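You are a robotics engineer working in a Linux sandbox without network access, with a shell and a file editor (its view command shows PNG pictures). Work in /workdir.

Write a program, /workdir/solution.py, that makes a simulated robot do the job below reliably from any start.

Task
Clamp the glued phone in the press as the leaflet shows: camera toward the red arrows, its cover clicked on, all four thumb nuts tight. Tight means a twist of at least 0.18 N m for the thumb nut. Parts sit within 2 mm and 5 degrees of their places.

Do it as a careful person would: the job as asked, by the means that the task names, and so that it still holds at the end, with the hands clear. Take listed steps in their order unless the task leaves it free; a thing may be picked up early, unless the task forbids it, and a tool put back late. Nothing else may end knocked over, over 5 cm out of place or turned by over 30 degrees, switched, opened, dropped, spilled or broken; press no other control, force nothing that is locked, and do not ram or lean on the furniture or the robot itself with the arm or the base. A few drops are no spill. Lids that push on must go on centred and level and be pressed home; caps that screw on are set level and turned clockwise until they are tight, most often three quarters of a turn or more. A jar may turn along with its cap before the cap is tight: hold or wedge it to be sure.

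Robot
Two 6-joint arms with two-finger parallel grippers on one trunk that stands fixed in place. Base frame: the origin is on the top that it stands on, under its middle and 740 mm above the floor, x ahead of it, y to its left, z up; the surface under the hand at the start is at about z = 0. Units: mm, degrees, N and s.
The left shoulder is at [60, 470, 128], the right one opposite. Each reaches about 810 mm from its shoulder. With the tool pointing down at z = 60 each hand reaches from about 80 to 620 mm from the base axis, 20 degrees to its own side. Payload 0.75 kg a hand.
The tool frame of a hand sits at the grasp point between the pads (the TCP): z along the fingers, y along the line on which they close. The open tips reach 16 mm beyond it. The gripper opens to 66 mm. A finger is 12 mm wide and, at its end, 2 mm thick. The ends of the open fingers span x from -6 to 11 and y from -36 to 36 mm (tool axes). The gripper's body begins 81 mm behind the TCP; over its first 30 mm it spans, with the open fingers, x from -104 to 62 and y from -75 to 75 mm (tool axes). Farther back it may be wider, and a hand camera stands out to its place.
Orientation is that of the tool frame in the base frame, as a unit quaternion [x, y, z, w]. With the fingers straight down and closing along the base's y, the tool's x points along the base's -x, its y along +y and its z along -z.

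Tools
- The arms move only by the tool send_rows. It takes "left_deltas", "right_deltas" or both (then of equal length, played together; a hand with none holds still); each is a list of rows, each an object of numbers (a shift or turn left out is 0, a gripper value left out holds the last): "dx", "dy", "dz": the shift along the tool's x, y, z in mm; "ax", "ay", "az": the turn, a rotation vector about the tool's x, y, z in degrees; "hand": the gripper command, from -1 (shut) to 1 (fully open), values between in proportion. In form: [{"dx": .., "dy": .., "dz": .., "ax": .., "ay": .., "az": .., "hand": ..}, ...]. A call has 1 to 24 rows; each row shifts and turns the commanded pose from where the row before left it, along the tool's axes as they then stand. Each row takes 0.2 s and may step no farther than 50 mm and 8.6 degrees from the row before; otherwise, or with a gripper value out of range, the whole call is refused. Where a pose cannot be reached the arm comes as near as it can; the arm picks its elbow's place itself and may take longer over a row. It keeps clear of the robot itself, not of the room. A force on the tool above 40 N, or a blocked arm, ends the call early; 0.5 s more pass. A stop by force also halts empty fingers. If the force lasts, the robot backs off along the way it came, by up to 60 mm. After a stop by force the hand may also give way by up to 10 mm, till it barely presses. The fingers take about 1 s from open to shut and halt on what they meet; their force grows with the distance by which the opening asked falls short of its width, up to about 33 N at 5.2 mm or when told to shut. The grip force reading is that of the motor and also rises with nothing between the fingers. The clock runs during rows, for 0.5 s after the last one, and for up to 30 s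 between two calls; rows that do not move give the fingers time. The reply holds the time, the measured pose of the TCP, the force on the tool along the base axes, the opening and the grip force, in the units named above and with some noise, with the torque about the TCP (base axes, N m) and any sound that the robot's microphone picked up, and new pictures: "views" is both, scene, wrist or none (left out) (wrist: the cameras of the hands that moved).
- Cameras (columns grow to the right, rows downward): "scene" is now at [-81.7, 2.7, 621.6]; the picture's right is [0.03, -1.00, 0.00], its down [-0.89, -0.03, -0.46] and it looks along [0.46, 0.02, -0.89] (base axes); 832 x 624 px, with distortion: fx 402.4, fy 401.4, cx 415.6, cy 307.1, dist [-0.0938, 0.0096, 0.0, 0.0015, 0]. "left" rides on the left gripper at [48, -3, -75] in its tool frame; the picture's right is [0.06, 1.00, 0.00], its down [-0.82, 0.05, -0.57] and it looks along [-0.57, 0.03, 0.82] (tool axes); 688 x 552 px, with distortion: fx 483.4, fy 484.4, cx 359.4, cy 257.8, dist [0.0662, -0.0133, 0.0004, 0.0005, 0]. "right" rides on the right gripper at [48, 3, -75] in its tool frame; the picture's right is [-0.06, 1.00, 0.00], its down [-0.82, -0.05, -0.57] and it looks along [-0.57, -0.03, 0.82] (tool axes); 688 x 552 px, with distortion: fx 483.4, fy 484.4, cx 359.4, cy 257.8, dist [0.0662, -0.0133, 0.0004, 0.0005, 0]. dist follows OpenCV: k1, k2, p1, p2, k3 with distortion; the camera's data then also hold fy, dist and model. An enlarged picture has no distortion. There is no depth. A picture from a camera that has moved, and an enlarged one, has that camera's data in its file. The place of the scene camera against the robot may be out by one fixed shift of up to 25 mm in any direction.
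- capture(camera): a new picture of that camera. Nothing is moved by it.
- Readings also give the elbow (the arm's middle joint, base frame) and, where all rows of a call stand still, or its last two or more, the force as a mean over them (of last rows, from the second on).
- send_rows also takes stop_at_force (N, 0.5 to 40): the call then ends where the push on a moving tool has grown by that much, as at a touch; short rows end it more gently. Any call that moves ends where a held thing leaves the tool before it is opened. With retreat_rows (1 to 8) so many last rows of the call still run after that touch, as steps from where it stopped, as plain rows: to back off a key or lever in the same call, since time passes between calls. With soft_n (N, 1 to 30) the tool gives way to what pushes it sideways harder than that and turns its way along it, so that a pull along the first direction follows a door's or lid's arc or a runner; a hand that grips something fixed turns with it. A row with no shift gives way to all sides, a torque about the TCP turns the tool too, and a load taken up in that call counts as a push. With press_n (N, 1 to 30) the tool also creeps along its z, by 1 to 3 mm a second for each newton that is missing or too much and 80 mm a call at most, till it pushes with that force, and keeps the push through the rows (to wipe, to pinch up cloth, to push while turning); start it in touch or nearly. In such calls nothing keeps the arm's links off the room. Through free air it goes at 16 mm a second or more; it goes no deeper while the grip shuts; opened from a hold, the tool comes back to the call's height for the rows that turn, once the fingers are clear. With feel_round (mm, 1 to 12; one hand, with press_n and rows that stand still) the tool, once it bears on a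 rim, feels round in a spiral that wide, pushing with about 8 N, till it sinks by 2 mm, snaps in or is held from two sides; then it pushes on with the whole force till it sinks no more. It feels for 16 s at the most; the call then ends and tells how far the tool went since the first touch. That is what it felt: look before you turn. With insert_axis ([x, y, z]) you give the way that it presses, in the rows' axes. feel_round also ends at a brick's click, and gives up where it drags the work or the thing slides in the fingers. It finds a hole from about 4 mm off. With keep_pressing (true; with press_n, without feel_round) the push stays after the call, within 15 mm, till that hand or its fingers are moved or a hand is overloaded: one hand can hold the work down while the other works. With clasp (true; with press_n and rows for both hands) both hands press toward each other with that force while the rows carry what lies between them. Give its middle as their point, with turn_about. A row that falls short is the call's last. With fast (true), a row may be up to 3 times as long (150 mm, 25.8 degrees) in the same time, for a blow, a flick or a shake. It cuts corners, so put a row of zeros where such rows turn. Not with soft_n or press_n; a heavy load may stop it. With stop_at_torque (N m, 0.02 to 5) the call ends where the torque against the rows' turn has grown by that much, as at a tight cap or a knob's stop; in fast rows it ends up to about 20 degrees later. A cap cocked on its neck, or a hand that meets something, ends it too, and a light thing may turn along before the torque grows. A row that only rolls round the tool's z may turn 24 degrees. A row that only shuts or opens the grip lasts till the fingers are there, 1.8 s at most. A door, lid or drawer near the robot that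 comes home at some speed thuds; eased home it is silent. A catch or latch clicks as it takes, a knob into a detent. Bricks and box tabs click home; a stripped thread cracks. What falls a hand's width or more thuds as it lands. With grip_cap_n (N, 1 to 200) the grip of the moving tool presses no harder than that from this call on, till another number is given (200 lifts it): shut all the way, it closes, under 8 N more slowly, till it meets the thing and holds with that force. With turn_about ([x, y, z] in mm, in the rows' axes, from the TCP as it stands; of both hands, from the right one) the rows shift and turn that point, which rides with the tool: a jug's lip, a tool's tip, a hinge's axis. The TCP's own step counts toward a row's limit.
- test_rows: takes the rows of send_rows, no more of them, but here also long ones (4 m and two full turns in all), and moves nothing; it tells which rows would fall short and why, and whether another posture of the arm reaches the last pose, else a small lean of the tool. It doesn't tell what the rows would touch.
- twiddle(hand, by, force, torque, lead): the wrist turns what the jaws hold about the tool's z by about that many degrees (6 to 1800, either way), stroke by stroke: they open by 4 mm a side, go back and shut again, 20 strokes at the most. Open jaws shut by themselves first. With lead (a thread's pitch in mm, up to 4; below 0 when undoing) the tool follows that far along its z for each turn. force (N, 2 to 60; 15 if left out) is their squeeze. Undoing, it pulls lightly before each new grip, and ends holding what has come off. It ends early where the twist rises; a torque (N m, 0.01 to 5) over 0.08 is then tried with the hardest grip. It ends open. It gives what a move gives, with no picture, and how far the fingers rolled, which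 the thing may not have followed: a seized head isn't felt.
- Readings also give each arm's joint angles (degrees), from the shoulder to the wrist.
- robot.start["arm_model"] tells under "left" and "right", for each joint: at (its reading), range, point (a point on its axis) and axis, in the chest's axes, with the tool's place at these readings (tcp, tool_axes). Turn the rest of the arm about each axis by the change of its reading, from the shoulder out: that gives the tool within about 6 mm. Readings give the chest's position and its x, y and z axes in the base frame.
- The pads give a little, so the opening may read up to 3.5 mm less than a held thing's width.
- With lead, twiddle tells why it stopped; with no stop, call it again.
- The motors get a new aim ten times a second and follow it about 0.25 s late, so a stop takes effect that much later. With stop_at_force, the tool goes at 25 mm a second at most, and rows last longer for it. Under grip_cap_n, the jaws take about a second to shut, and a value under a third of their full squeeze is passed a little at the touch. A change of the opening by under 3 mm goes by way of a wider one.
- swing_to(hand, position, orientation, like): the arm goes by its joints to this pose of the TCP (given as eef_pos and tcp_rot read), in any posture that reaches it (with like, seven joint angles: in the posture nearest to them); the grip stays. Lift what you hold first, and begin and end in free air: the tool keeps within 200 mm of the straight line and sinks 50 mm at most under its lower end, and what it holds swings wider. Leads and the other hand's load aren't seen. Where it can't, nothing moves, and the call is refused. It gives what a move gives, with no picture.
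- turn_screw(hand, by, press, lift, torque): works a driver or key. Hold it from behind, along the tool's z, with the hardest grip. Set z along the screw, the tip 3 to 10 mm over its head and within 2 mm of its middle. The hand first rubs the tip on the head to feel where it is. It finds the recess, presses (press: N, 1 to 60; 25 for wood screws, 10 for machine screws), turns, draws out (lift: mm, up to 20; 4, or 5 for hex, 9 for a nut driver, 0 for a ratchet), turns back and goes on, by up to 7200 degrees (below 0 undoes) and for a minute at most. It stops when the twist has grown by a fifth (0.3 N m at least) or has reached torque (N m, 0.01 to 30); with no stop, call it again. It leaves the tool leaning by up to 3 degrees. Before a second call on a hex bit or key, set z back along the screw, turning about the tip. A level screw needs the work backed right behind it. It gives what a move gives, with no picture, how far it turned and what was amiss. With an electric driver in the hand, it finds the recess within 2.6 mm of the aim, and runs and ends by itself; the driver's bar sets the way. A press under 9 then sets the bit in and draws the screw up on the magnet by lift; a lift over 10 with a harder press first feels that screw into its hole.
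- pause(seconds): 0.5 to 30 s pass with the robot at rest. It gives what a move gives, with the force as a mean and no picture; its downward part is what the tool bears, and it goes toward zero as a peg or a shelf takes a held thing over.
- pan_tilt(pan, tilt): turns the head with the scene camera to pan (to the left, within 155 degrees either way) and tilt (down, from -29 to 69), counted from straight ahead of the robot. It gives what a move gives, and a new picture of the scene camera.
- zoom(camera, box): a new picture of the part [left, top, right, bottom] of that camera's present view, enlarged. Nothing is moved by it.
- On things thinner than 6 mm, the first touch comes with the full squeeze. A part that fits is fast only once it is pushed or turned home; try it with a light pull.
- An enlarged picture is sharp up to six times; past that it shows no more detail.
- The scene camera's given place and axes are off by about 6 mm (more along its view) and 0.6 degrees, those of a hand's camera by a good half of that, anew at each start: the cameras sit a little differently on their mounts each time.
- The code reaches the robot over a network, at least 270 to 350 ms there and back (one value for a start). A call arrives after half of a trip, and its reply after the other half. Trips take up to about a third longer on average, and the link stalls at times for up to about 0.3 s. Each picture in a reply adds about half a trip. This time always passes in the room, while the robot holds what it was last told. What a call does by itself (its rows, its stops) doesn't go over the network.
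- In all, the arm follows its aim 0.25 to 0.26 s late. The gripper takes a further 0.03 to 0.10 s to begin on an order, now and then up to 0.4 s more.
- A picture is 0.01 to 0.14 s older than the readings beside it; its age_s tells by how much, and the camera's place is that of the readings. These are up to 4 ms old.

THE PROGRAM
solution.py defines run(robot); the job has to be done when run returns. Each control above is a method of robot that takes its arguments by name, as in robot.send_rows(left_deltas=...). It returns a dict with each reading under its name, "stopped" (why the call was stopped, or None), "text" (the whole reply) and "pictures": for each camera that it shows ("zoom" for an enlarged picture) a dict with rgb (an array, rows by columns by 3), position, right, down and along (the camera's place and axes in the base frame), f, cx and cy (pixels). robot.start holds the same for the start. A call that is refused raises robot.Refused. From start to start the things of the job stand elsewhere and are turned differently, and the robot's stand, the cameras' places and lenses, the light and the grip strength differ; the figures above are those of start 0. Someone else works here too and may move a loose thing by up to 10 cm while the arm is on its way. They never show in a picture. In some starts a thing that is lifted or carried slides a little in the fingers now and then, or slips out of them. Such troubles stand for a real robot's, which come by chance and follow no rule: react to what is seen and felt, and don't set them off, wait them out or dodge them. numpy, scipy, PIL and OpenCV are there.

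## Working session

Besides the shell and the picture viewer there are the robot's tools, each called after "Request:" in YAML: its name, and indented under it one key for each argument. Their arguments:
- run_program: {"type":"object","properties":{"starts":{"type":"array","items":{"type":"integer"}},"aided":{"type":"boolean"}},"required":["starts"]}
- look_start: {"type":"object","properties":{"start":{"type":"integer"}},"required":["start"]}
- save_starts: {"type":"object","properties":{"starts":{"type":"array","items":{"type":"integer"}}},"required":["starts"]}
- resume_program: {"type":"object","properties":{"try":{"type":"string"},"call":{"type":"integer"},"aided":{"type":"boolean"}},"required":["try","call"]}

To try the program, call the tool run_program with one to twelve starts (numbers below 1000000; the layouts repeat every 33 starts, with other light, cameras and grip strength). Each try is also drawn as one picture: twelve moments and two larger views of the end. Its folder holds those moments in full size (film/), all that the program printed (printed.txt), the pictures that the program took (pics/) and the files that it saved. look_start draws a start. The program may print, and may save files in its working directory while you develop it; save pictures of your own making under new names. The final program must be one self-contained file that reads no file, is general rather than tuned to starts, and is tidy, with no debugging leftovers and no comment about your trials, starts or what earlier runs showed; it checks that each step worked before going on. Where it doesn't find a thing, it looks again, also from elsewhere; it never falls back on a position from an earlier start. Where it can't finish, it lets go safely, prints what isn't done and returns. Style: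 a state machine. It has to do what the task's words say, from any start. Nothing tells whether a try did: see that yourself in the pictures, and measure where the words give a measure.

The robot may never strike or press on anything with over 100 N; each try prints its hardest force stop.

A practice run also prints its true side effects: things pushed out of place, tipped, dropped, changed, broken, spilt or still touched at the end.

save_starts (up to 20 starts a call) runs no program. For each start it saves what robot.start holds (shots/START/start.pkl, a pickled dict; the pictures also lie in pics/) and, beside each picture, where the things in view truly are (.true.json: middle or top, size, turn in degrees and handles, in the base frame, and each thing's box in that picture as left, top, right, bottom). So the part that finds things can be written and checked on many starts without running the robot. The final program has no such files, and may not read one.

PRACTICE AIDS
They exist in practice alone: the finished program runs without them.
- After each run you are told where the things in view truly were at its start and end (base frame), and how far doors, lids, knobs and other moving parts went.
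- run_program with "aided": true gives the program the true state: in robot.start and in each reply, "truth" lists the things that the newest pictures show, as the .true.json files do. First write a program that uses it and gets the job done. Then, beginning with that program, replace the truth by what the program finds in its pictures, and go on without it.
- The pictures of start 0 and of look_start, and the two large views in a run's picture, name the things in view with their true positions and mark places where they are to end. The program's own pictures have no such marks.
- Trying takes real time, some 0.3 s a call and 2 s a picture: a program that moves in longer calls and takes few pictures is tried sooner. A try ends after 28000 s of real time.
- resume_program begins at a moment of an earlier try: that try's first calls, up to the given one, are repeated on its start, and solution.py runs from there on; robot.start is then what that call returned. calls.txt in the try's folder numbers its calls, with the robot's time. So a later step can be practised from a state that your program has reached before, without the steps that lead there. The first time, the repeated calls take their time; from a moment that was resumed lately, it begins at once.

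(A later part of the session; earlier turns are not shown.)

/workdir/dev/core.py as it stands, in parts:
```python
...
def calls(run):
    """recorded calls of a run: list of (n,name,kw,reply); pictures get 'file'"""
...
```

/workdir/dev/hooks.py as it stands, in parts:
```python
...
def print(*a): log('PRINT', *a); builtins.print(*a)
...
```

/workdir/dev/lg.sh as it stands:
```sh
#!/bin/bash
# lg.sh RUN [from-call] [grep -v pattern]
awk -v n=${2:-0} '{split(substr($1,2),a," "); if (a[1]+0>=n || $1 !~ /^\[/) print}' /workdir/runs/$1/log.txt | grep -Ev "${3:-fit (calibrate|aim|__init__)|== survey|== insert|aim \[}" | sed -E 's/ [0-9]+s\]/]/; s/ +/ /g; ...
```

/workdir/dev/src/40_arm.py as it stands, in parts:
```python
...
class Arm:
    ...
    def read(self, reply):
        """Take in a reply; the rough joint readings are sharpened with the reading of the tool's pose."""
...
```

```bash
cd /workdir && n=$(grep -m1 "== tighten" runs/021_start5/log.txt | tr -d '[' | cut -d' ' -f1); dev/lg.sh 021_start5 $n 'fit |== survey|strayed' | cut -c1-150 | head -150
```

```text
[496] == tighten 
[498] inspect nut [0.17 -0.20 4.71 -0.00] TRUE [275.0, 73.0, 72.0] yaw -13.0 tilt 0 press [312.13 27.92] 0.08
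[500] edge [-0.31 0.57 0.37 -0.03] tilt [0.10 0.32] {'down': np.True_}
[500] settle [-0.31 0.57 -0.38 -0.03]
[501] roll_to -160 at -160 twist -0.08 w 36.3 tip-in-press [-35.20 48.39 41.02] TRUE [275.0, 73.0, 72.0] yaw -13.0 tilt 0
[502] roll_to 130 at 130 twist 0.09 w 21.5 tip-in-press [-36.37 48.26 39.92] TRUE [275.0, 73.0, 71.0] yaw 56.0 tilt 0
[503] roll_to -160 at -160 twist -0.03 w 35.7 tip-in-press [-36.21 48.99 39.39] TRUE [275.0, 73.0, 71.0] yaw 56.0 tilt 0
[504] roll_to 130 at 130 twist 0.1 w 23.0 tip-in-press [-36.25 48.35 38.35] TRUE [275.0, 73.0, 70.0] yaw 127.0 tilt 0
[505] roll_to -160 at -160 twist -0.06 w 35.8 tip-in-press [-36.30 49.10 38.05] TRUE [275.0, 73.0, 70.0] yaw 127.0 tilt 0
[506] roll_to 130 at 130 twist 0.12 w 21.8 tip-in-press [-36.38 48.58 37.17] TRUE [275.0, 73.0, 69.0] yaw -164.0 tilt 0
[507] roll_to -160 at -160 twist -0.09 w 36.2 tip-in-press [-37.42 49.84 37.23] TRUE [275.0, 73.0, 69.0] yaw -164.0 tilt 0
[508] roll_to 130 at 130 twist 0.02 w 21.2 tip-in-press [-35.87 48.49 36.64] TRUE [275.0, 73.0, 68.0] yaw -82.0 tilt 0
[509] roll_to -160 at -160 twist -0.01 w 36.4 tip-in-press [-36.73 50.30 36.68] TRUE [275.0, 73.0, 68.0] yaw -82.0 tilt 0
[510] roll_to 130 at 130 twist 0.05 w 23.0 tip-in-press [-37.65 49.50 35.93] TRUE [275.0, 74.0, 68.0] yaw -10.0 tilt 0
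[511] roll_to -160 at -160 twist -0.06 w 35.9 tip-in-press [-37.16 49.85 35.94] TRUE [275.0, 74.0, 68.0] yaw -10.0 tilt 0
[512] roll_to 130 at 130 twist 0.1 w 21.8 tip-in-press [-37.32 49.48 35.39] TRUE [275.0, 74.0, 67.0] yaw 57.0 tilt 0
[512] PRINT Setback in tighten: the hand is out of place at the nut.
[512] == recover nut left from [276.86 75.75 71.87] t0 to [277.07 75.87 65.80] lean 0 cost 0.0 seat
[513] set_opening 36 -> 35.9
[518] == tighten 
[520] inspect nut [-0.30 -0.55 7.15 -0.00] TRUE [275.0, -22.0, 72.0] yaw 37.0 tilt 0 press [311.61 28.90] -0.07
[522] edge [0.45 0.63 1.42 -0.10] tilt [0.24 -0.01] {'down': np.True_}
[522] settle [0.45 0.63 0.67 -0.10]
[523] roll_to -160 at -160 twist -0.03 w 36.2 tip-in-press [35.53 -48.00 41.23] TRUE [275.0, -22.0, 72.0] yaw 37.0 tilt 0
[524] roll_to 130 at 130 twist 0.06 w 23.0 tip-in-press [35.58 -50.36 39.68] TRUE [274.0, -22.0, 72.0] yaw 37.0 tilt 0
[525] roll_to -160 at -160 twist 0.0 w 36.2 tip-in-press [34.40 -49.92 38.66] TRUE [274.0, -22.0, 72.0] yaw 37.0 tilt 0
[526] roll_to 130 at 130 twist 0.05 w 20.9 tip-in-press [34.90 -50.73 37.54] TRUE [274.0, -23.0, 72.0] yaw 37.0 tilt 0
[527] roll_to -160 at -160 twist -0.07 w 36.0 tip-in-press [35.00 -48.78 38.97] TRUE [274.0, -23.0, 72.0] yaw 37.0 tilt 0
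[528] roll_to 130 at 130 twist 0.08 w 23.1 tip-in-press [34.44 -48.84 37.69] TRUE [274.0, -23.0, 72.0] yaw 37.0 tilt 0
[529] roll_to -160 at -160 twist -0.02 w 36.1 tip-in-press [33.67 -50.65 36.06] TRUE [274.0, -23.0, 72.0] yaw 37.0 tilt 0
[530] roll_to 130 at 130 twist 0.05 w 21.0 tip-in-press [34.30 -49.86 35.45] TRUE [273.0, -23.0, 72.0] yaw 37.0 tilt 0
[530] PRINT Setback in tighten: the hand is out of place at the nut.
[530] == recover nut right from [346.39 -18.52 72.10] t0 to [346.56 -19.14 65.80] lean 0 cost 0.0 seat
[531] set_opening 36 -> 36.1
[534] == tighten 
[536] inspect nut [-0.10 0.16 6.46 -0.00] TRUE [274.0, 73.0, 67.0] yaw 56.0 tilt 0 press [310.87 27.68] -0.73
[538] edge [-0.12 0.45 0.18 0.05] tilt [0.07 -0.03] {'down': np.True_}
[538] settle [-0.12 0.45 -0.57 0.05]
[539] roll_to -160 at -160 twist 0.0 w 35.9 tip-in-press [34.70 49.88 42.96] TRUE [274.0, 73.0, 67.0] yaw 56.0 tilt 0
[540] roll_to 130 at 130 twist 0.12 w 22.5 tip-in-press [33.12 48.94 41.25] TRUE [274.0, 73.0, 67.0] yaw 56.0 tilt 0
[541] roll_to -160 at -160 twist -0.03 w 35.6 tip-in-press [33.33 50.15 40.75] TRUE [274.0, 73.0, 67.0] yaw 56.0 tilt 0
[542] roll_to 130 at 130 twist 0.07 w 23.5 tip-in-press [32.55 49.35 39.89] TRUE [274.0, 73.0, 67.0] yaw 57.0 tilt 0
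[543] roll_to -160 at -160 twist -0.1 w 35.4 tip-in-press [33.34 51.13 38.74] TRUE [274.0, 73.0, 67.0] yaw 57.0 tilt 0
[544] roll_to 130 at 130 twist 0.1 w 21.6 tip-in-press [31.40 50.48 38.04] TRUE [273.0, 74.0, 67.0] yaw 57.0 tilt 0
[545] roll_to -160 at -160 twist 0.01 w 36.4 tip-in-press [33.45 51.36 37.80] TRUE [273.0, 74.0, 67.0] yaw 57.0 tilt 0
[546] roll_to 130 at 130 twist 0.08 w 23.4 tip-in-press [32.58 50.35 37.05] TRUE [273.0, 74.0, 67.0] yaw 57.0 tilt 0
[547] roll_to -160 at -160 twist -0.1 w 36.2 tip-in-press [33.02 51.32 36.90] TRUE [273.0, 74.0, 67.0] yaw 57.0 tilt 0
[548] roll_to 130 at 130 twist 0.12 w 21.5 tip-in-press [32.40 50.66 35.92] TRUE [273.0, 74.0, 67.0] yaw 57.0 tilt 0
[549] roll_to -160 at -160 twist -0.07 w 36.4 tip-in-press [32.80 51.35 35.83] TRUE [273.0, 74.0, 67.0] yaw 57.0 tilt 0
[550] roll_to 130 at 130 twist 0.06 w 23.0 tip-in-press [31.83 51.47 35.19] TRUE [273.0, 74.0, 67.0] yaw 57.0 tilt 0
[550] PRINT Setback in tighten: the hand is out of place at the nut.
[550] == recover nut left from [346.20 75.57 71.59] t0 to [346.49 75.23 65.80] lean 0 cost 0.0 seat
[551] set_opening 36 -> 36.1
[555] == tighten 
[557] inspect nut [0.12 -0.11 6.58 0.00] TRUE [273.0, -22.0, 72.0] yaw 37.0 tilt 0 press [309.94 30.21] 0.64
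[559] edge [-0.33 -0.66 -0.57 -0.02] tilt [0.16 -0.06] {'down': np.True_}
[559] settle [-0.33 -0.66 -1.32 -0.02]
[560] roll_to -160 at -160 twist -0.09 w 36.1 tip-in-press [-35.27 -49.85 43.24] TRUE [273.0, -22.0, 72.0] yaw 37.0 tilt 0
[561] roll_to 130 at 130 twist 0.1 w 23.8 tip-in-press [-34.77 -49.38 41.38] TRUE [273.0, -22.0, 71.0] yaw 108.0 tilt 0
[562] roll_to -160 at -160 twist -0.03 w 35.9 tip-in-press [-35.28 -50.47 40.08] TRUE [273.0, -22.0, 71.0] yaw 108.0 tilt 0
[563] roll_to 130 at 130 twist 0.12 w 21.5 tip-in-press [-34.65 -50.40 38.86] TRUE [273.0, -22.0, 70.0] yaw 179.0 tilt 0
[564] roll_to -160 at -160 twist -0.06 w 35.2 tip-in-press [-35.37 -51.17 38.62] TRUE [273.0, -22.0, 70.0] yaw 179.0 tilt 0
[565] roll_to 130 at 130 twist 0.05 w 23.2 tip-in-press [-35.00 -50.77 37.81] TRUE [273.0, -22.0, 69.0] yaw -109.0 tilt 0
[566] roll_to -160 at -160 twist -0.06 w 36.1 tip-in-press [-35.06 -50.57 37.49] TRUE [273.0, -22.0, 69.0] yaw -109.0 tilt 0
[567] roll_to 130 at 130 twist 0.08 w 21.6 tip-in-press [-35.32 -49.72 36.49] TRUE [273.0, -22.0, 68.0] yaw -42.0 tilt 0
[568] roll_to -160 at -160 twist -0.04 w 35.7 tip-in-press [-35.33 -50.18 36.50] TRUE [273.0, -22.0, 68.0] yaw -42.0 tilt 0
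[569] roll_to 130 at 130 twist 0.1 w 21.5 tip-in-press [-34.60 -55.07 35.51] TRUE [272.0, -24.0, 68.0] yaw 44.0 tilt 0
[569] PRINT Setback in tighten: the hand is out of place at the nut.
[569] == recover nut right from [275.35 -17.90 72.20] t0 to [275.48 -18.18 65.80] lean 0 cost 0.0 seat
[570] set_opening 36 -> 36.2
[573] == tighten 
[575] inspect nut [0.15 -0.07 0.40 0.00] TRUE [271.0, 72.0, 67.0] yaw 58.0 tilt 0 press [308.60 27.19] 0.66
[577] edge [-0.05 -0.32 -0.69 0.07] tilt [0.13 0.05] {'down': np.True_}
[577] settle [-0.05 -0.32 -1.44 0.07]
[578] roll_to -160 at -160 twist -0.07 w 36.1 tip-in-press [-34.59 48.75 36.71] TRUE [271.0, 72.0, 67.0] yaw 58.0 tilt 0
[579] roll_to 130 at 130 twist 0.11 w 23.4 tip-in-press [-36.35 48.19 35.60] TRUE [271.0, 72.0, 66.0] yaw 129.0 tilt 0
[579] PRINT Setback in tighten: the hand is out of place at the nut.
[579] == recover nut left from [273.21 74.59 70.51] t0 to [273.04 74.78 65.80] lean 0 cost 0.0 seat
[580] set_opening 36 -> 36.1
[585] == tighten 
[587] inspect nut [-0.12 -0.27 3.23 0.00] TRUE [272.0, -24.0, 68.0] yaw 44.0 tilt 0 press [308.58 27.37] 0.67
[589] edge [0.65 0.94 0.79 -0.02] tilt [-0.16 -0.07] {'down': np.True_}
[590] edge [-0.18 0.06 3.76 0.11] tilt [-0.29 0.01] {'down': np.False_}
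[591] settle [-0.20 0.08 0.15 0.09]
[592] roll_to -160 at -160 twist 0.0 w 36.2 tip-in-press [36.53 -46.81 42.71] TRUE [272.0, -24.0, 68.0] yaw 44.0 tilt 0
[593] roll_to 130 at 130 twist 0.11 w 23.4 tip-in-press [35.41 -46.37 41.31] TRUE [272.0, -24.0, 68.0] yaw 44.0 tilt 0
[594] roll_to -160 at -160 twist -0.04 w 36.9 tip-in-press [36.00 -45.95 41.16] TRUE [272.0, -24.0, 68.0] yaw 44.0 tilt 0
[595] roll_to 130 at 130 twist 0.05 w 23.6 tip-in-press [35.31 -46.02 39.55] TRUE [272.0, -24.0, 68.0] yaw 44.0 tilt 0
[596] roll_to -160 at -160 twist -0.02 w 35.6 tip-in-press [35.30 -46.76 38.65] TRUE [272.0, -24.0, 68.0] yaw 44.0 tilt 0
[597] roll_to 130 at 130 twist 0.1 w 24.9 tip-in-press [36.04 -47.54 37.90] TRUE [272.0, -24.0, 68.0] yaw 44.0 tilt 0
[598] roll_to -160 at -160 twist -0.03 w 36.2 tip-in-press [36.04 -47.25 38.65] TRUE [272.0, -24.0, 68.0] yaw 44.0 tilt 0
[599] STOPPED send_rows stopped in row 10 (right hand): the torque grew by the amount asked; the commanded pose is now the measured one
[599] roll_to 130 at 7 twist -0.04 w 23.5 tip-in-press [35.87 -47.38 37.75] TRUE [272.0, -24.0, 68.0] yaw 44.0 tilt 0
[600] set_opening 0 -> 23.1
[601] roll_to 10 at 10 twist 0.27 w 23.1 tip-in-press [35.88 -47.33 37.66] TRUE [272.0, -24.0, 68.0] yaw 44.0 tilt 0
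[602] roll_to 12 at 12 twist 0.33 w 23.1 tip-in-press [35.67 -47.40 37.66] TRUE [272.0, -24.0, 68.0] yaw 44.0 tilt 0
[603] roll_to 15 at 15 twist 0.28 w 23.1 tip-in-press [35.74 -47.41 37.68] TRUE [272.0, -24.0, 68.0] yaw 44.0 tilt 0
[604] roll_to 17 at 17 twist 0.33 w 23.1 tip-in-press [35.73 -47.43 37.69] TRUE [272.0, -24.0, 68.0] yaw 44.0 tilt 0
[605] roll_to 20 at 20 twist 0.43 w 23.1 tip-in-press [35.66 -47.48 37.75] TRUE [272.0, -24.0, 68.0] yaw 44.0 tilt 0
[606] set_opening 36 -> 35.9
[611] inspect nut [-0.23 -0.28 0.66 0.00] TRUE [272.0, -24.0, 68.0] yaw 44.0 tilt 0 press [308.58 27.37] 0.67
[613] == tighten 
[615] inspect nut [-0.09 0.27 1.71 -0.00] TRUE [271.0, 72.0, 66.0] yaw 129.0 tilt 0 press [308.61 27.66] 0.67
[617] edge [-0.80 -0.48 1.51 0.03] tilt [0.13 -0.42] {'down': np.False_}
[617] settle [-0.80 -0.48 0.76 0.03]
[618] roll_to -160 at -160 twist -0.03 w 36.1 tip-in-press [35.27 49.71 37.09] TRUE [271.0, 72.0, 66.0] yaw 129.0 tilt 0
[619] roll_to 130 at 130 twist 0.11 w 23.0 tip-in-press [33.93 48.75 35.60] TRUE [271.0, 72.0, 66.0] yaw 129.0 tilt 0
[619] PRINT Setback in tighten: the hand is out of place at the nut.
[619] == recover nut left from [342.94 76.23 72.26] t0 to [343.04 76.07 65.80] lean 0 cost 0.0 seat
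[620] set_opening 36 -> 36.0
[624] == tighten 
[626] inspect nut [0.14 -0.16 2.77 -0.00] TRUE [272.0, -24.0, 68.0] yaw 44.0 tilt 0 press [308.62 27.74] 0.67
[628] edge [-0.10 2.45 0.49 0.10] tilt [0.33 -0.10] {'down': np.True_}
[629] edge [1.41 1.73 0.81 -0.16] tilt [-0.12 -0.49] {'down': np.False_}
[630] edge [1.06 1.04 1.12 0.10] tilt [-0.02 -0.39] {'down': np.False_}
[631] edge [0.00 0.66 1.38 -0.19] tilt [-0.27 -0.09] {'down': np.False_}
[631] settle [-0.42 0.25 0.63 -0.19]
[632] roll_to -160 at -160 twist -0.07 w 35.9 tip-in-press [-33.66 -49.13 38.57] TRUE [272.0, -24.0, 68.0] yaw 44.0 tilt 0
[633] roll_to 130 at 130 twist 0.14 w 23.5 tip-in-press [-34.08 -49.12 37.27] TRUE [272.0, -24.0, 67.0] yaw 118.0 tilt 0
[634] roll_to -160 at -160 twist -0.08 w 35.7 tip-in-press [-34.02 -49.96 37.14] TRUE [272.0, -24.0, 67.0] yaw 118.0 tilt 0
[635] roll_to 130 at 130 twist 0.12 w 23.3 tip-in-press [-34.11 -49.29 36.23] TRUE [272.0, -24.0, 66.0] yaw -172.0 tilt 0
[636] roll_to -160 at -160 twist -0.05 w 35.9 tip-in-press [-34.95 -49.42 36.18] TRUE [272.0, -24.0, 66.0] yaw -172.0 tilt 0
[637] STOPPED send_rows stopped in row 10 (right hand): the torque grew by the amount asked; the commanded pose is now the measured one
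[637] roll_to 130 at 18 twist -0.17 w 21.8 tip-in-press [-33.52 -47.72 35.79] TRUE [272.0, -24.0, 66.0] yaw 21.0 tilt 0
[638] set_opening 0 -> 21.7
[639] roll_to 21 at 21 twist 0.35 w 21.7 tip-in-press [-33.55 -47.76 35.67] TRUE [272.0, -24.0, 66.0] yaw 20.0 tilt 0
[640] roll_to 23 at 23 twist 0.44 w 21.7 tip-in-press [-33.47 -47.78 35.67] TRUE [272.0, -24.0, 66.0] yaw 19.0 tilt 0
[641] set_opening 36 -> 36.7
[646] inspect nut [0.20 -0.15 0.77 0.00] TRUE [272.0, -24.0, 66.0] yaw 18.0 tilt 0 press [308.62 27.74] 0.67
[648] == tighten 
[650] inspect nut [0.20 -0.40 -0.61 0.00] TRUE [271.0, 72.0, 66.0] yaw 130.0 tilt 0 press [308.37 27.16] 0.74
[651] settle [-0.10 -0.44 0.45 0.29]
[652] roll_to -160 at -160 twist -0.01 w 36.0 tip-in-press [-35.15 50.72 35.08] TRUE [271.0, 72.0, 66.0] yaw 130.0 tilt 0
[653] STOPPED send_rows stopped in row 13 (left hand): the torque grew by the amount asked; the commanded pose is now the measured one
[653] roll_to 130 at 72 twist -0.12 w 21.6 tip-in-press [-36.13 48.01 34.35] TRUE [271.0, 72.0, 65.0] yaw -115.0 tilt 0
[654] set_opening 0 -> 21.3
[655] roll_to 74 at 74 twist 0.09 w 21.3 tip-in-press [-36.16 48.02 34.25] TRUE [271.0, 72.0, 65.0] yaw -116.0 tilt 0
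[656] roll_to 77 at 77 twist 0.14 w 21.3 tip-in-press [-36.21 47.99 34.15] TRUE [271.0, 72.0, 65.0] yaw -118.0 tilt 0
[657] roll_to 79 at 79 twist 0.17 w 21.3 tip-in-press [-36.25 48.11 34.22] TRUE [271.0, 72.0, 65.0] yaw -120.0 tilt 0
[658] roll_to 82 at 82 twist 0.26 w 21.3 tip-in-press [-36.19 48.12 34.21] TRUE [271.0, 72.0, 65.0] yaw -122.0 tilt 0
[659] roll_to 84 at 84 twist 0.19 w 21.3 tip-in-press [-36.26 48.12 34.19] TRUE [271.0, 72.0, 65.0] yaw -125.0 tilt 0
[660] roll_to 87 at 87 twist 0.28 w 21.3 tip-in-press [-36.21 48.10 34.21] TRUE [271.0, 72.0, 65.0] yaw -127.0 tilt 0
[661] roll_to 89 at 89 twist 0.23 w 21.3 tip-in-press [-36.19 48.23 34.19] TRUE [271.0, 72.0, 65.0] yaw -130.0 tilt 0
[662] roll_to 92 at 92 twist 0.33 w 21.3 tip-in-press [-36.20 48.22 34.20] TRUE [271.0, 72.0, 65.0] yaw -132.0 tilt 0
[663] roll_to 94 at 94 twist 0.24 w 21.3 tip-in-press [-36.21 48.27 34.16] TRUE [271.0, 72.0, 65.0] yaw -135.0 tilt 0
[664] roll_to 97 at 97 twist 0.38 w 21.3 tip-in-press [-36.09 48.23 34.20] TRUE [271.0, 72.0, 65.0] yaw -136.0 tilt 0
[665] roll_to 99 at 99 twist 0.36 w 21.3 tip-in-press [-36.08 48.26 34.19] TRUE [271.0, 72.0, 65.0] yaw -139.0 tilt 0
[666] roll_to 102 at 102 twist 0.35 w 21.3 tip-in-press [-36.05 48.30 34.24] TRUE [271.0, 72.0, 65.0] yaw -141.0 tilt 0
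[666] PRINT Setback in tighten: the hand is out of place at the nut.
[666] == recover nut left from [272.90 74.64 66.20] t0 to [272.75 74.71 65.80] lean 0 cost 0.0 seat
```

View /workdir/runs/021_start5/film.png

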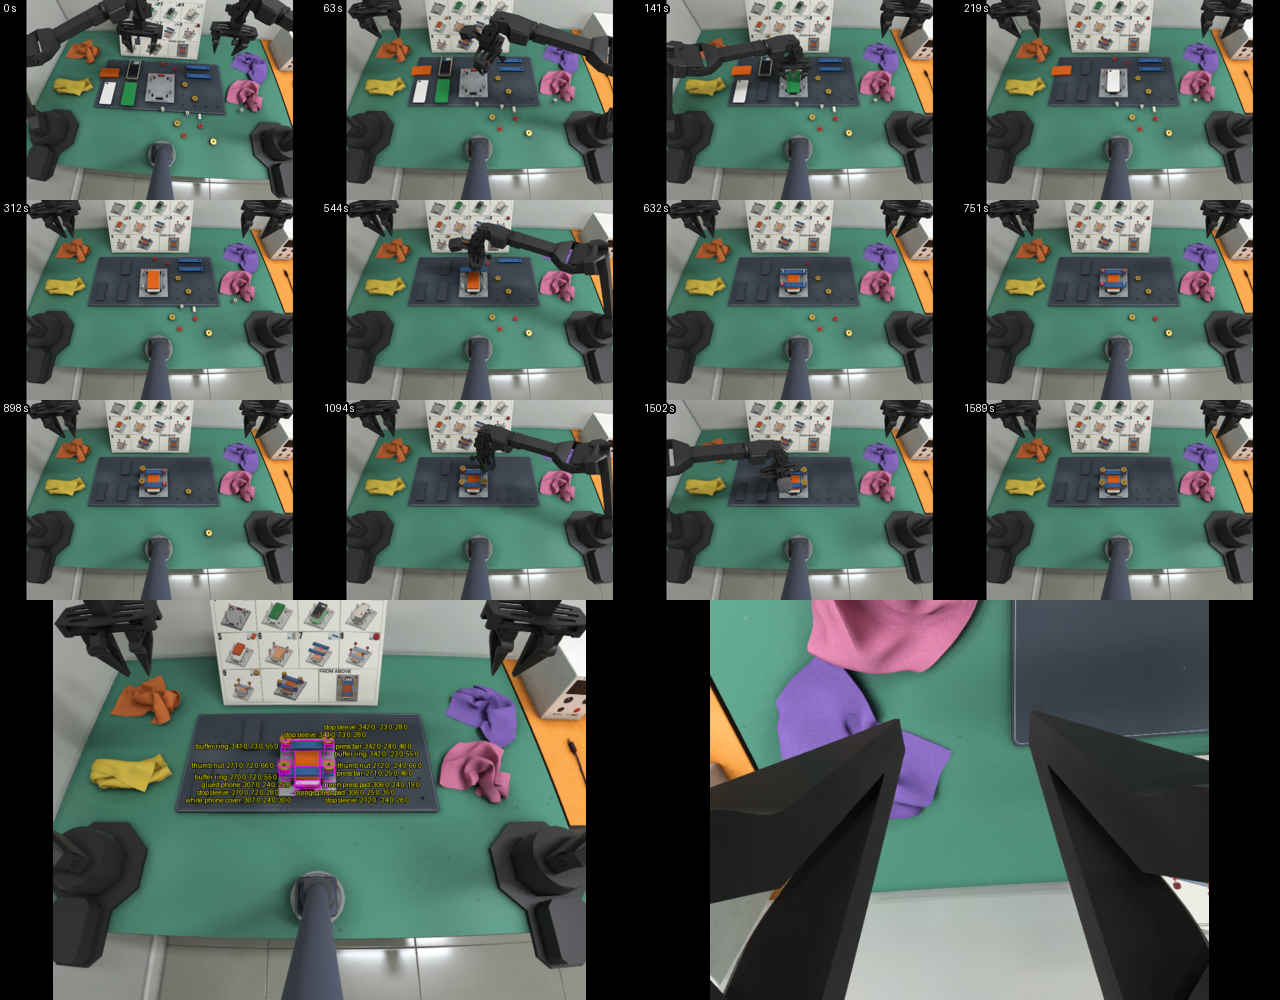

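```bash
cd /workdir && ls runs/021_start5 runs/021_start5/film; python3 -c "
import cv2,glob
for f in glob.glob('runs/021_start5/film/*')[-3:]: print(f,cv2.imread(f).shape if f.endswith('png') or f.endswith('jpg') else '')"
```

```text
runs/021_start5:
calls.pkl
calls.txt
dbg
film
film.png
log.txt
pics
printed.txt
solution.py
states

runs/021_start5/film:
00_0s.png
01_63s.png
02_141s.png
03_219s.png
04_312s.png
05_544s.png
06_632s.png
07_751s.png
08_898s.png
09_1094s.png
10_1502s.png
11_1589s.png
runs/021_start5/film/10_1502s.png (400, 640, 3)
runs/021_start5/film/11_1589s.png (400, 640, 3)
runs/021_start5/film/04_312s.png (400, 640, 3)
```

```bash
cd /workdir && grep -n "STOPPED" runs/021_start{4,24,18,28}/log.txt | grep -v torque | cut -c1-140; echo; dev/lg.sh 021_start4 88 'fit |== survey|strayed' | cut -c1-165 | head -90
```

```text
runs/021_start4/log.txt:74:[100 204s] STOPPED send_rows stopped in row 11 (left hand): the held thing left the tool; the commanded pose is n
runs/021_start4/log.txt:88:[115 232s] STOPPED send_rows stopped in row 11 (left hand): the held thing left the tool; the commanded pose is n
runs/021_start4/log.txt:98:[135 287s] STOPPED send_rows stopped in row 11 (left hand): the arm was blocked (upper arm on something outside);
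runs/021_start4/log.txt:111:[227 568s] STOPPED send_rows stopped in row 11 (left hand): the arm was blocked (upper arm on something outside)
runs/021_start4/log.txt:118:[245 618s] STOPPED send_rows stopped in row 11 (left hand): the arm was blocked (upper arm on something outside)
runs/021_start24/log.txt:43:[77 157s] STOPPED send_rows stopped in row 10 (left hand): the held thing left the tool; the commanded pose is n
runs/021_start18/log.txt:73:[99 198s] STOPPED send_rows stopped in row 9 (left hand): the held thing left the tool; the commanded pose is no
runs/021_start28/log.txt:585:[442 895s] STOPPED send_rows stopped in row 8 (right hand): the held thing left the tool; the commanded pose is

[88] == check phone left from [406.63 116.84 17.43] t0 to [309.10 -25.14 26.00] lean 0 cost 1.9 seat
[90] inspect phone [0.42 -0.17 -0.00 0.02] TRUE [311.0, -25.0, 26.0] yaw -90.0 tilt 0 press [309.16 -25.16] -0.04
[93] == fetch cover left from [261.77 219.45 15.46] t0 to [309.17 -25.16 29.50] lean 0 cost 1.9 seat
[96] settle [-0.80 0.51 -1.12 -0.25]
[97] edge [-0.76 0.49 -0.64 -0.18] tilt [0.09 0.16] {'learn': False}
[98] set_opening 0 -> 54.3
[99] == insert cover left from [261.77 219.45 15.46] t0 to [309.17 -25.16 29.50] lean 0 cost 1.9 seat
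[100] STOPPED send_rows stopped in row 11 (left hand): the held thing left the tool; the commanded pose is now the measured one
[100] PRINT Setback in insert: the left arm stopped: stopped in row 11 (left hand): the held thing left the tool; the commanded pose is now the measured one.
[100] == recover cover left from [261.77 219.45 15.46] t0 to [309.17 -25.16 29.50] lean 0 cost 1.9 seat
[101] set_opening 66 -> 66.2
[106] inspect cover NOT SEATED TRUE [265.0, 207.0, 15.0] yaw -90.0 tilt 0 press [309.17 -25.16] -0.04
[108] == fetch cover left from [263.11 205.96 16.15] t0 to [309.17 -25.16 29.50] lean 0 cost 5.5 seat
[111] settle [0.02 -0.18 -0.68 -0.18]
[112] edge [-0.10 -0.01 -0.82 -0.19] tilt [0.02 -0.07] {'learn': False}
[113] set_opening 0 -> 54.3
[114] == insert cover left from [263.11 205.96 16.15] t0 to [309.17 -25.16 29.50] lean 0 cost 5.5 seat
[115] STOPPED send_rows stopped in row 11 (left hand): the held thing left the tool; the commanded pose is now the measured one
[115] PRINT Setback in insert: the left arm stopped: stopped in row 11 (left hand): the held thing left the tool; the commanded pose is now the measured one.
[115] == recover cover left from [263.11 205.96 16.15] t0 to [309.17 -25.16 29.50] lean 0 cost 5.5 seat
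[116] set_opening 66 -> 66.3
[121] inspect cover NOT SEATED TRUE [283.0, 57.0, 13.0] yaw 91.0 tilt 167 press [309.18 -25.22] -0.03
[122] == search 
[134] == fetch cover right from [-129.10 -302.41 23.78] t38 to [309.18 -25.22 29.50] lean 0 cost 10.3 seat
[135] STOPPED send_rows stopped in row 11 (left hand): the arm was blocked (upper arm on something outside); the commanded pose is now the measured one
[135] PRINT Setback in fetch: the left arm stopped: stopped in row 11 (left hand): the arm was blocked (upper arm on something outside); the commanded pose is now th
[135] == recover cover right from [-129.10 -302.41 23.78] t38 to [309.18 -25.22 29.50] lean 0 cost 10.3 seat
[139] inspect cover NOT SEATED TRUE [283.0, 57.0, 13.0] yaw 91.0 tilt 167 press [309.18 -25.22] -0.03
[149] == search 
[197] PRINT Setback in search: no cover that can be taken is to be seen.
[197] == recover 
[209] == search 
[227] STOPPED send_rows stopped in row 11 (left hand): the arm was blocked (upper arm on something outside); the commanded pose is now the measured one
[227] PRINT Setback in search: the left arm stopped: stopped in row 11 (left hand): the arm was blocked (upper arm on something outside); the commanded pose is now t
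[227] == recover 
[232] == search 
[244] == fetch cover right from [-131.38 -263.56 17.74] t28 to [309.18 -25.22 29.50] lean 12 cost 12.7 seat
[245] STOPPED send_rows stopped in row 11 (left hand): the arm was blocked (upper arm on something outside); the commanded pose is now the measured one
[245] PRINT Setback in fetch: the left arm stopped: stopped in row 11 (left hand): the arm was blocked (upper arm on something outside); the commanded pose is now th
[245] == recover cover right from [-131.38 -263.56 17.74] t28 to [309.18 -25.22 29.50] lean 12 cost 12.7 seat
[249] inspect cover NOT SEATED TRUE [283.0, 57.0, 13.0] yaw 91.0 tilt 167 press [309.18 -25.22] -0.03
[259] == search 
[308] PRINT Setback in search: no cover that can be taken is to be seen.
[308] == recover 
[320] == search 
[333] == fetch cover right from [-124.05 -247.04 24.86] t28 to [309.18 -25.22 29.50] lean 12 cost 9.4 seat
[337] PRINT Setback in fetch: the cover is no longer where it was seen.
[337] == recover cover right from [-124.05 -247.04 24.86] t28 to [309.18 -25.22 29.50] lean 12 cost 9.4 seat
[338] set_opening 66 -> 66.0
[342] inspect cover NOT SEATED TRUE [283.0, 57.0, 13.0] yaw 91.0 tilt 167 press [309.18 -25.22] -0.03
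[343] == search 
[390] PRINT Setback in search: no cover that can be taken is to be seen.
[390] == recover 
[402] == search 
[407] == fetch cover right from [305.63 -12.83 35.87] t6 to [309.18 -25.22 29.50] lean 0 cost 2.2 seat
[411] PRINT Setback in fetch: the cover is no longer where it was seen.
[411] == recover cover right from [305.63 -12.83 35.87] t6 to [309.18 -25.22 29.50] lean 0 cost 2.2 seat
[412] set_opening 66 -> 66.0
[416] inspect cover NOT SEATED TRUE [283.0, 57.0, 13.0] yaw 91.0 tilt 167 press [309.18 -25.22] -0.03
[426] == search 
[476] PRINT Setback in search: no cover that can be taken is to be seen.
[476] == recover 
[479] == search 
[527] PRINT Setback in search: no cover that can be taken is to be seen.
[527] == recover 
[539] == search 
[554] == give_up cover right from [-129.94 -102.68 23.25] t38 to [309.18 -25.22 29.50] lean 0 cost 11.6 seat
[555] == finish cover right from [-129.94 -102.68 23.25] t38 to [309.18 -25.22 29.50] lean 0 cost 11.6 seat
[555] PRINT Not done: cover not in place, orange pad not in place, sleeve not in place, sleeve not in place, sleeve not in place, sleeve not in place, bar not in pla
[555] cpu 823
```

```bash
cd /workdir && dev/lg.sh 021_start18 88 'fit |== survey|strayed' | cut -c1-165 | head -32; echo; dev/lg.sh 021_start24 68 'fit |== survey|strayed' | cut -c1-165 | head -22;  echo; dev/lg.sh 021_start28 432 'fit |== survey|strayed' | cut -c1-165 | head -22; python3 - <<'E'
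exec(open('/workdir/dev/core.py').read())
for run,n in (('021_start4',100),('021_start4',115),('021_start18',99),('021_start24',77),('021_start28',442),('020_start10',104)):
    C={e[0]:e for e in calls('/workdir/runs/'+run)}
    for k in (n-2,n-1,n):
        _,name,kw,r=C[k]
        side='left' if 'left_deltas' in kw else 'right'
        rows=kw.get(side+'_deltas',[])
        print(run,k,name,len(rows),r.get('time_s'),r.get(side+'_eef_pos'),r.get(side+'_gripper_width'),r.get(side+'_grip_force'),r.get('heard'), [round(np.linalg.norm([x.get(a,0) for a in ('dx','dy','dz')])) for x in rows] if k==n else '')
E
```

```text
[88] == fetch cover left from [257.47 268.98 14.96] t0 to [305.51 24.80 29.50] lean 0 cost 1.6 seat
[92] edge [1.74 -0.48 0.06 -0.00] tilt [-0.65 -0.40] {'down': np.False_}
[93] edge [1.79 -1.11 0.55 -0.10] tilt [-0.77 -0.17] {'down': np.False_}
[94] edge [1.22 -0.33 1.15 -0.09] tilt [-0.50 0.12] {'down': np.False_}
[94] settle [0.50 0.12 -0.85 -0.09]
[95] edge [0.07 0.80 -1.68 -0.09] tilt [-0.39 0.18] {'learn': False}
[96] edge [0.55 0.85 -0.27 -0.11] tilt [-0.47 0.10] {'learn': False}
[97] set_opening 0 -> 53.9
[98] == insert cover left from [257.47 268.98 14.96] t0 to [305.51 24.80 29.50] lean 0 cost 1.6 seat
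[99] STOPPED send_rows stopped in row 9 (left hand): the held thing left the tool; the commanded pose is now the measured one
[99] PRINT Setback in insert: the left arm stopped: stopped in row 9 (left hand): the held thing left the tool; the commanded pose is now the measured one.
[99] == recover cover left from [257.47 268.98 14.96] t0 to [305.51 24.80 29.50] lean 0 cost 1.6 seat
[100] set_opening 66 -> 65.9
[105] inspect cover NOT SEATED TRUE [279.0, 155.0, 15.0] yaw -90.0 tilt 0 press [305.51 24.80] 0.20
[107] == fetch cover left from [274.00 154.21 15.02] t0 to [305.51 24.80 29.50] lean 0 cost 1.6 seat
[110] settle [-0.42 0.09 0.35 0.04]
[111] edge [0.68 0.40 -0.03 0.01] tilt [0.21 -0.02] {'learn': False}
[112] set_opening 0 -> 54.4
[113] == insert cover left from [274.00 154.21 15.02] t0 to [305.51 24.80 29.50] lean 0 cost 1.6 seat
[115] look_in_hand True [0.17 -0.08 -1.54 1.07 -0.41 -0.07] w 54.4 est [306.08 25.37 41.84] TRUE [311.0, 26.0, 41.0] yaw -90.0 tilt 0
[115] sight_seat off [0.20 -0.44 0.65 -0.01 -0.05 -0.10] part in seat [0.37 1.01 11.68 -0.30 -0.29 0.25]
[116] edge [0.51 -1.23 1.51 0.07] tilt [0.26 0.09] {'down': np.True_}
[117] edge [-0.13 -0.73 3.70 0.06] tilt [0.62 0.31] {'down': np.False_}
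[117] settle [-0.34 -0.24 2.20 0.06]
[117] == lay_cover cover left from [274.00 154.21 15.02] t0 to [305.51 24.80 29.50] lean 0 cost 1.6 seat
[118] look_in_hand True [0.06 -0.09 -1.62 1.04 -0.23 -0.13] w 54.4 est [306.16 24.59 35.03] TRUE [311.0, 25.0, 34.0] yaw -90.0 tilt 1
[118] sight_seat off [0.24 -0.34 0.40 -0.00 -0.07 -0.06] part in seat [0.41 0.13 5.13 -0.60 -0.11 -0.03]
[119] edge [-0.04 -0.42 2.56 0.08] tilt [0.52 0.06] {'down': np.False_}
[120] edge [-0.10 0.06 3.38 0.08] tilt [0.60 0.08] {'down': np.False_}
[122] edge [0.03 1.19 1.69 -0.15] tilt [0.21 0.02] {'down': np.False_}
[123] edge [0.14 0.27 1.63 0.13] tilt [-0.01 -0.03] {'down': np.False_}
[123] settle [0.14 0.27 0.63 0.13]

[70] == fetch phone left from [411.82 172.10 17.38] t0 to [315.93 29.02 26.00] lean 0 cost 1.1 seat
[73] settle [0.61 -0.06 0.10 0.24]
[74] edge [0.34 0.51 -0.46 0.26] tilt [-0.20 -0.12] {'learn': False}
[75] set_opening 0 -> 58.4
[76] == insert phone left from [411.82 172.10 17.38] t0 to [315.93 29.02 26.00] lean 0 cost 1.1 seat
[77] STOPPED send_rows stopped in row 10 (left hand): the held thing left the tool; the commanded pose is now the measured one
[77] PRINT Setback in insert: the left arm stopped: stopped in row 10 (left hand): the held thing left the tool; the commanded pose is now the measured one.
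[77] == recover phone left from [411.82 172.10 17.38] t0 to [315.93 29.02 26.00] lean 0 cost 1.1 seat
[78] set_opening 66.0 -> 65.9
[83] inspect phone NOT SEATED TRUE [406.0, 166.0, 18.0] yaw -90.0 tilt 0 press [316.02 29.12] 0.57
[85] == fetch phone left from [411.07 171.11 17.33] t0 to [316.02 29.12 26.00] lean 0 cost 1.1 seat
[88] settle [-0.14 0.81 0.33 -0.12]
[89] edge [0.48 -0.27 0.16 0.01] tilt [-0.18 -0.22] {'learn': False}
[90] set_opening 0 -> 58.6
[91] == insert phone left from [411.07 171.11 17.33] t0 to [316.02 29.12 26.00] lean 0 cost 1.1 seat
[93] look_in_hand True [-0.97 -0.17 -0.54 0.17 -0.25 -0.04] w 58.6 est [317.07 30.21 44.28] TRUE [311.0, 27.0, 44.0] yaw -90.0 tilt 0
[93] sight_seat off [0.29 -0.19 0.19 -0.00 0.02 -0.08] part in seat [0.76 1.28 18.09 0.10 -0.01 -0.06]
[94] edge [0.81 -0.63 0.90 0.00] tilt [0.21 -0.22] {'down': np.True_}
[95] edge [0.78 -1.71 5.13 -0.00] tilt [-0.24 -0.40] {'down': np.False_}
[97] edge [-1.18 1.68 0.50 0.07] tilt [0.52 0.69] {'down': np.False_}
[98] settle [1.30 -0.60 0.87 0.05]
[99] edge [0.47 -0.31 -0.43 -0.08] tilt [0.07 0.10] w0

[435] edge [1.87 1.94 2.80 -0.33] tilt [0.41 -0.63] {'down': np.False_}
[436] edge [1.99 0.71 2.95 -0.06] tilt [0.05 -0.66] {'down': np.False_}
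[437] edge [0.27 0.72 3.17 -0.20] tilt [-0.04 -0.05] {'down': np.False_}
[437] settle [-0.53 0.44 1.17 -0.20]
[438] edge [-1.11 -0.74 -1.52 0.00] tilt [-0.20 -0.07] {'learn': False}
[439] edge [0.06 0.28 0.57 0.01] tilt [0.01 -0.32] {'learn': False}
[440] set_opening 0 -> 24.8
[441] == insert nut right from [336.29 -226.90 12.96] t0 to [340.97 -22.49 65.80] lean 0 cost 0.6 seat
[442] STOPPED send_rows stopped in row 8 (right hand): the held thing left the tool; the commanded pose is now the measured one
[442] PRINT Setback in insert: the right arm stopped: stopped in row 8 (right hand): the held thing left the tool; the commanded pose is now the measured one.
[442] == recover nut right from [336.29 -226.90 12.96] t0 to [340.97 -22.49 65.80] lean 0 cost 0.6 seat
[443] set_opening 36 -> 35.9
[448] inspect nut NOT SEATED TRUE [275.0, 73.0, 72.0] yaw -91.0 tilt 0 press [306.66 25.98] -0.83
[448] inspect nut NOT SEATED TRUE [275.0, 73.0, 72.0] yaw -91.0 tilt 0 press [306.66 25.98] -0.83
[450] == fetch nut right from [342.92 -232.57 12.99] t0 to [340.96 -22.52 65.80] lean 0 cost 0.6 seat
[454] edge [2.59 1.50 3.04 0.16] tilt [0.40 -0.80] {'down': np.False_}
[455] edge [0.07 -0.38 3.12 -0.34] tilt [-0.14 -0.13] {'down': np.False_}
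[455] settle [0.07 -0.38 1.12 -0.34]
[456] edge [-1.02 -1.42 -0.50 0.20] tilt [-0.22 -0.05] {'learn': False}
[457] edge [0.55 0.20 0.45 0.10] tilt [0.12 -0.42] {'learn': False}
[458] set_opening 0 -> 24.5
[459] == insert nut right from [342.92 -232.57 12.99] t0 to [340.96 -22.52 65.80] lean 0 cost 0.6 seat
021_start4 98 send_rows 1 198.7 [266.4, 217.3, 29.6] 54.3 29.0 None 
021_start4 99 send_rows 4 200.4 [267.3, 217.5, 44.2] 54.3 28.9 None 
021_start4 100 send_rows 20 203.5 [290.6, 91.9, 117.9] 0.0 17.4 None [21, 25, 25, 10, 19, 27, 28, 28, 28, 28, 28, 28, 15, 11, 11, 4, 26, 26, 15, 0]
021_start4 113 send_rows 1 227.1 [268.5, 209.0, 26.5] 54.3 29.1 None 
021_start4 114 send_rows 4 228.8 [268.4, 209.3, 41.6] 53.9 28.6 None 
021_start4 115 send_rows 20 231.9 [290.2, 95.8, 117.9] 0.0 0.1 None [22, 26, 26, 10, 19, 27, 27, 27, 27, 27, 27, 27, 14, 11, 10, 5, 27, 27, 15, 0]
021_start18 97 send_rows 1 194.0 [263.6, 264.2, 30.4] 53.9 23.6 None 
021_start18 98 send_rows 4 195.7 [262.8, 263.1, 45.4] 53.9 23.8 None 
021_start18 99 send_rows 17 198.5 [280.9, 166.7, 122.9] 3.8 0.0 None [21, 25, 25, 10, 23, 34, 34, 34, 34, 34, 29, 13, 13, 29, 27, 15, 0]
021_start24 75 send_rows 1 152.7 [409.5, 166.8, 32.3] 58.4 32.8 None 
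021_start24 76 send_rows 4 154.3 [409.2, 166.3, 44.3] 58.4 33.0 None 
021_start24 77 send_rows 14 157.2 [338.2, 62.0, 113.4] 0.2 25.8 None [19, 26, 26, 10, 33, 36, 36, 35, 25, 13, 28, 27, 15, 0]
021_start28 440 send_rows 1 891.1 [344.0, -221.0, 24.6] 24.8 32.7 None 
021_start28 441 send_rows 4 892.7 [344.7, -221.1, 39.9] 24.8 33.2 None 
021_start28 442 send_rows 15 895.2 [346.0, -178.7, 116.6] 0.0 24.7 None [22, 26, 26, 10, 27, 33, 32, 32, 33, 32, 12, 12, 18, 11, 0]
020_start10 102 capture 0 None None None None None 
020_start10 103 send_rows 5 199.9 [264.8, 267.9, 38.7] 65.9 0.1 None 
020_start10 104 send_rows 5 201.8 [264.6, 268.0, 31.1] 65.9 0.0 None [2, 3, 2, 1, 0]
```

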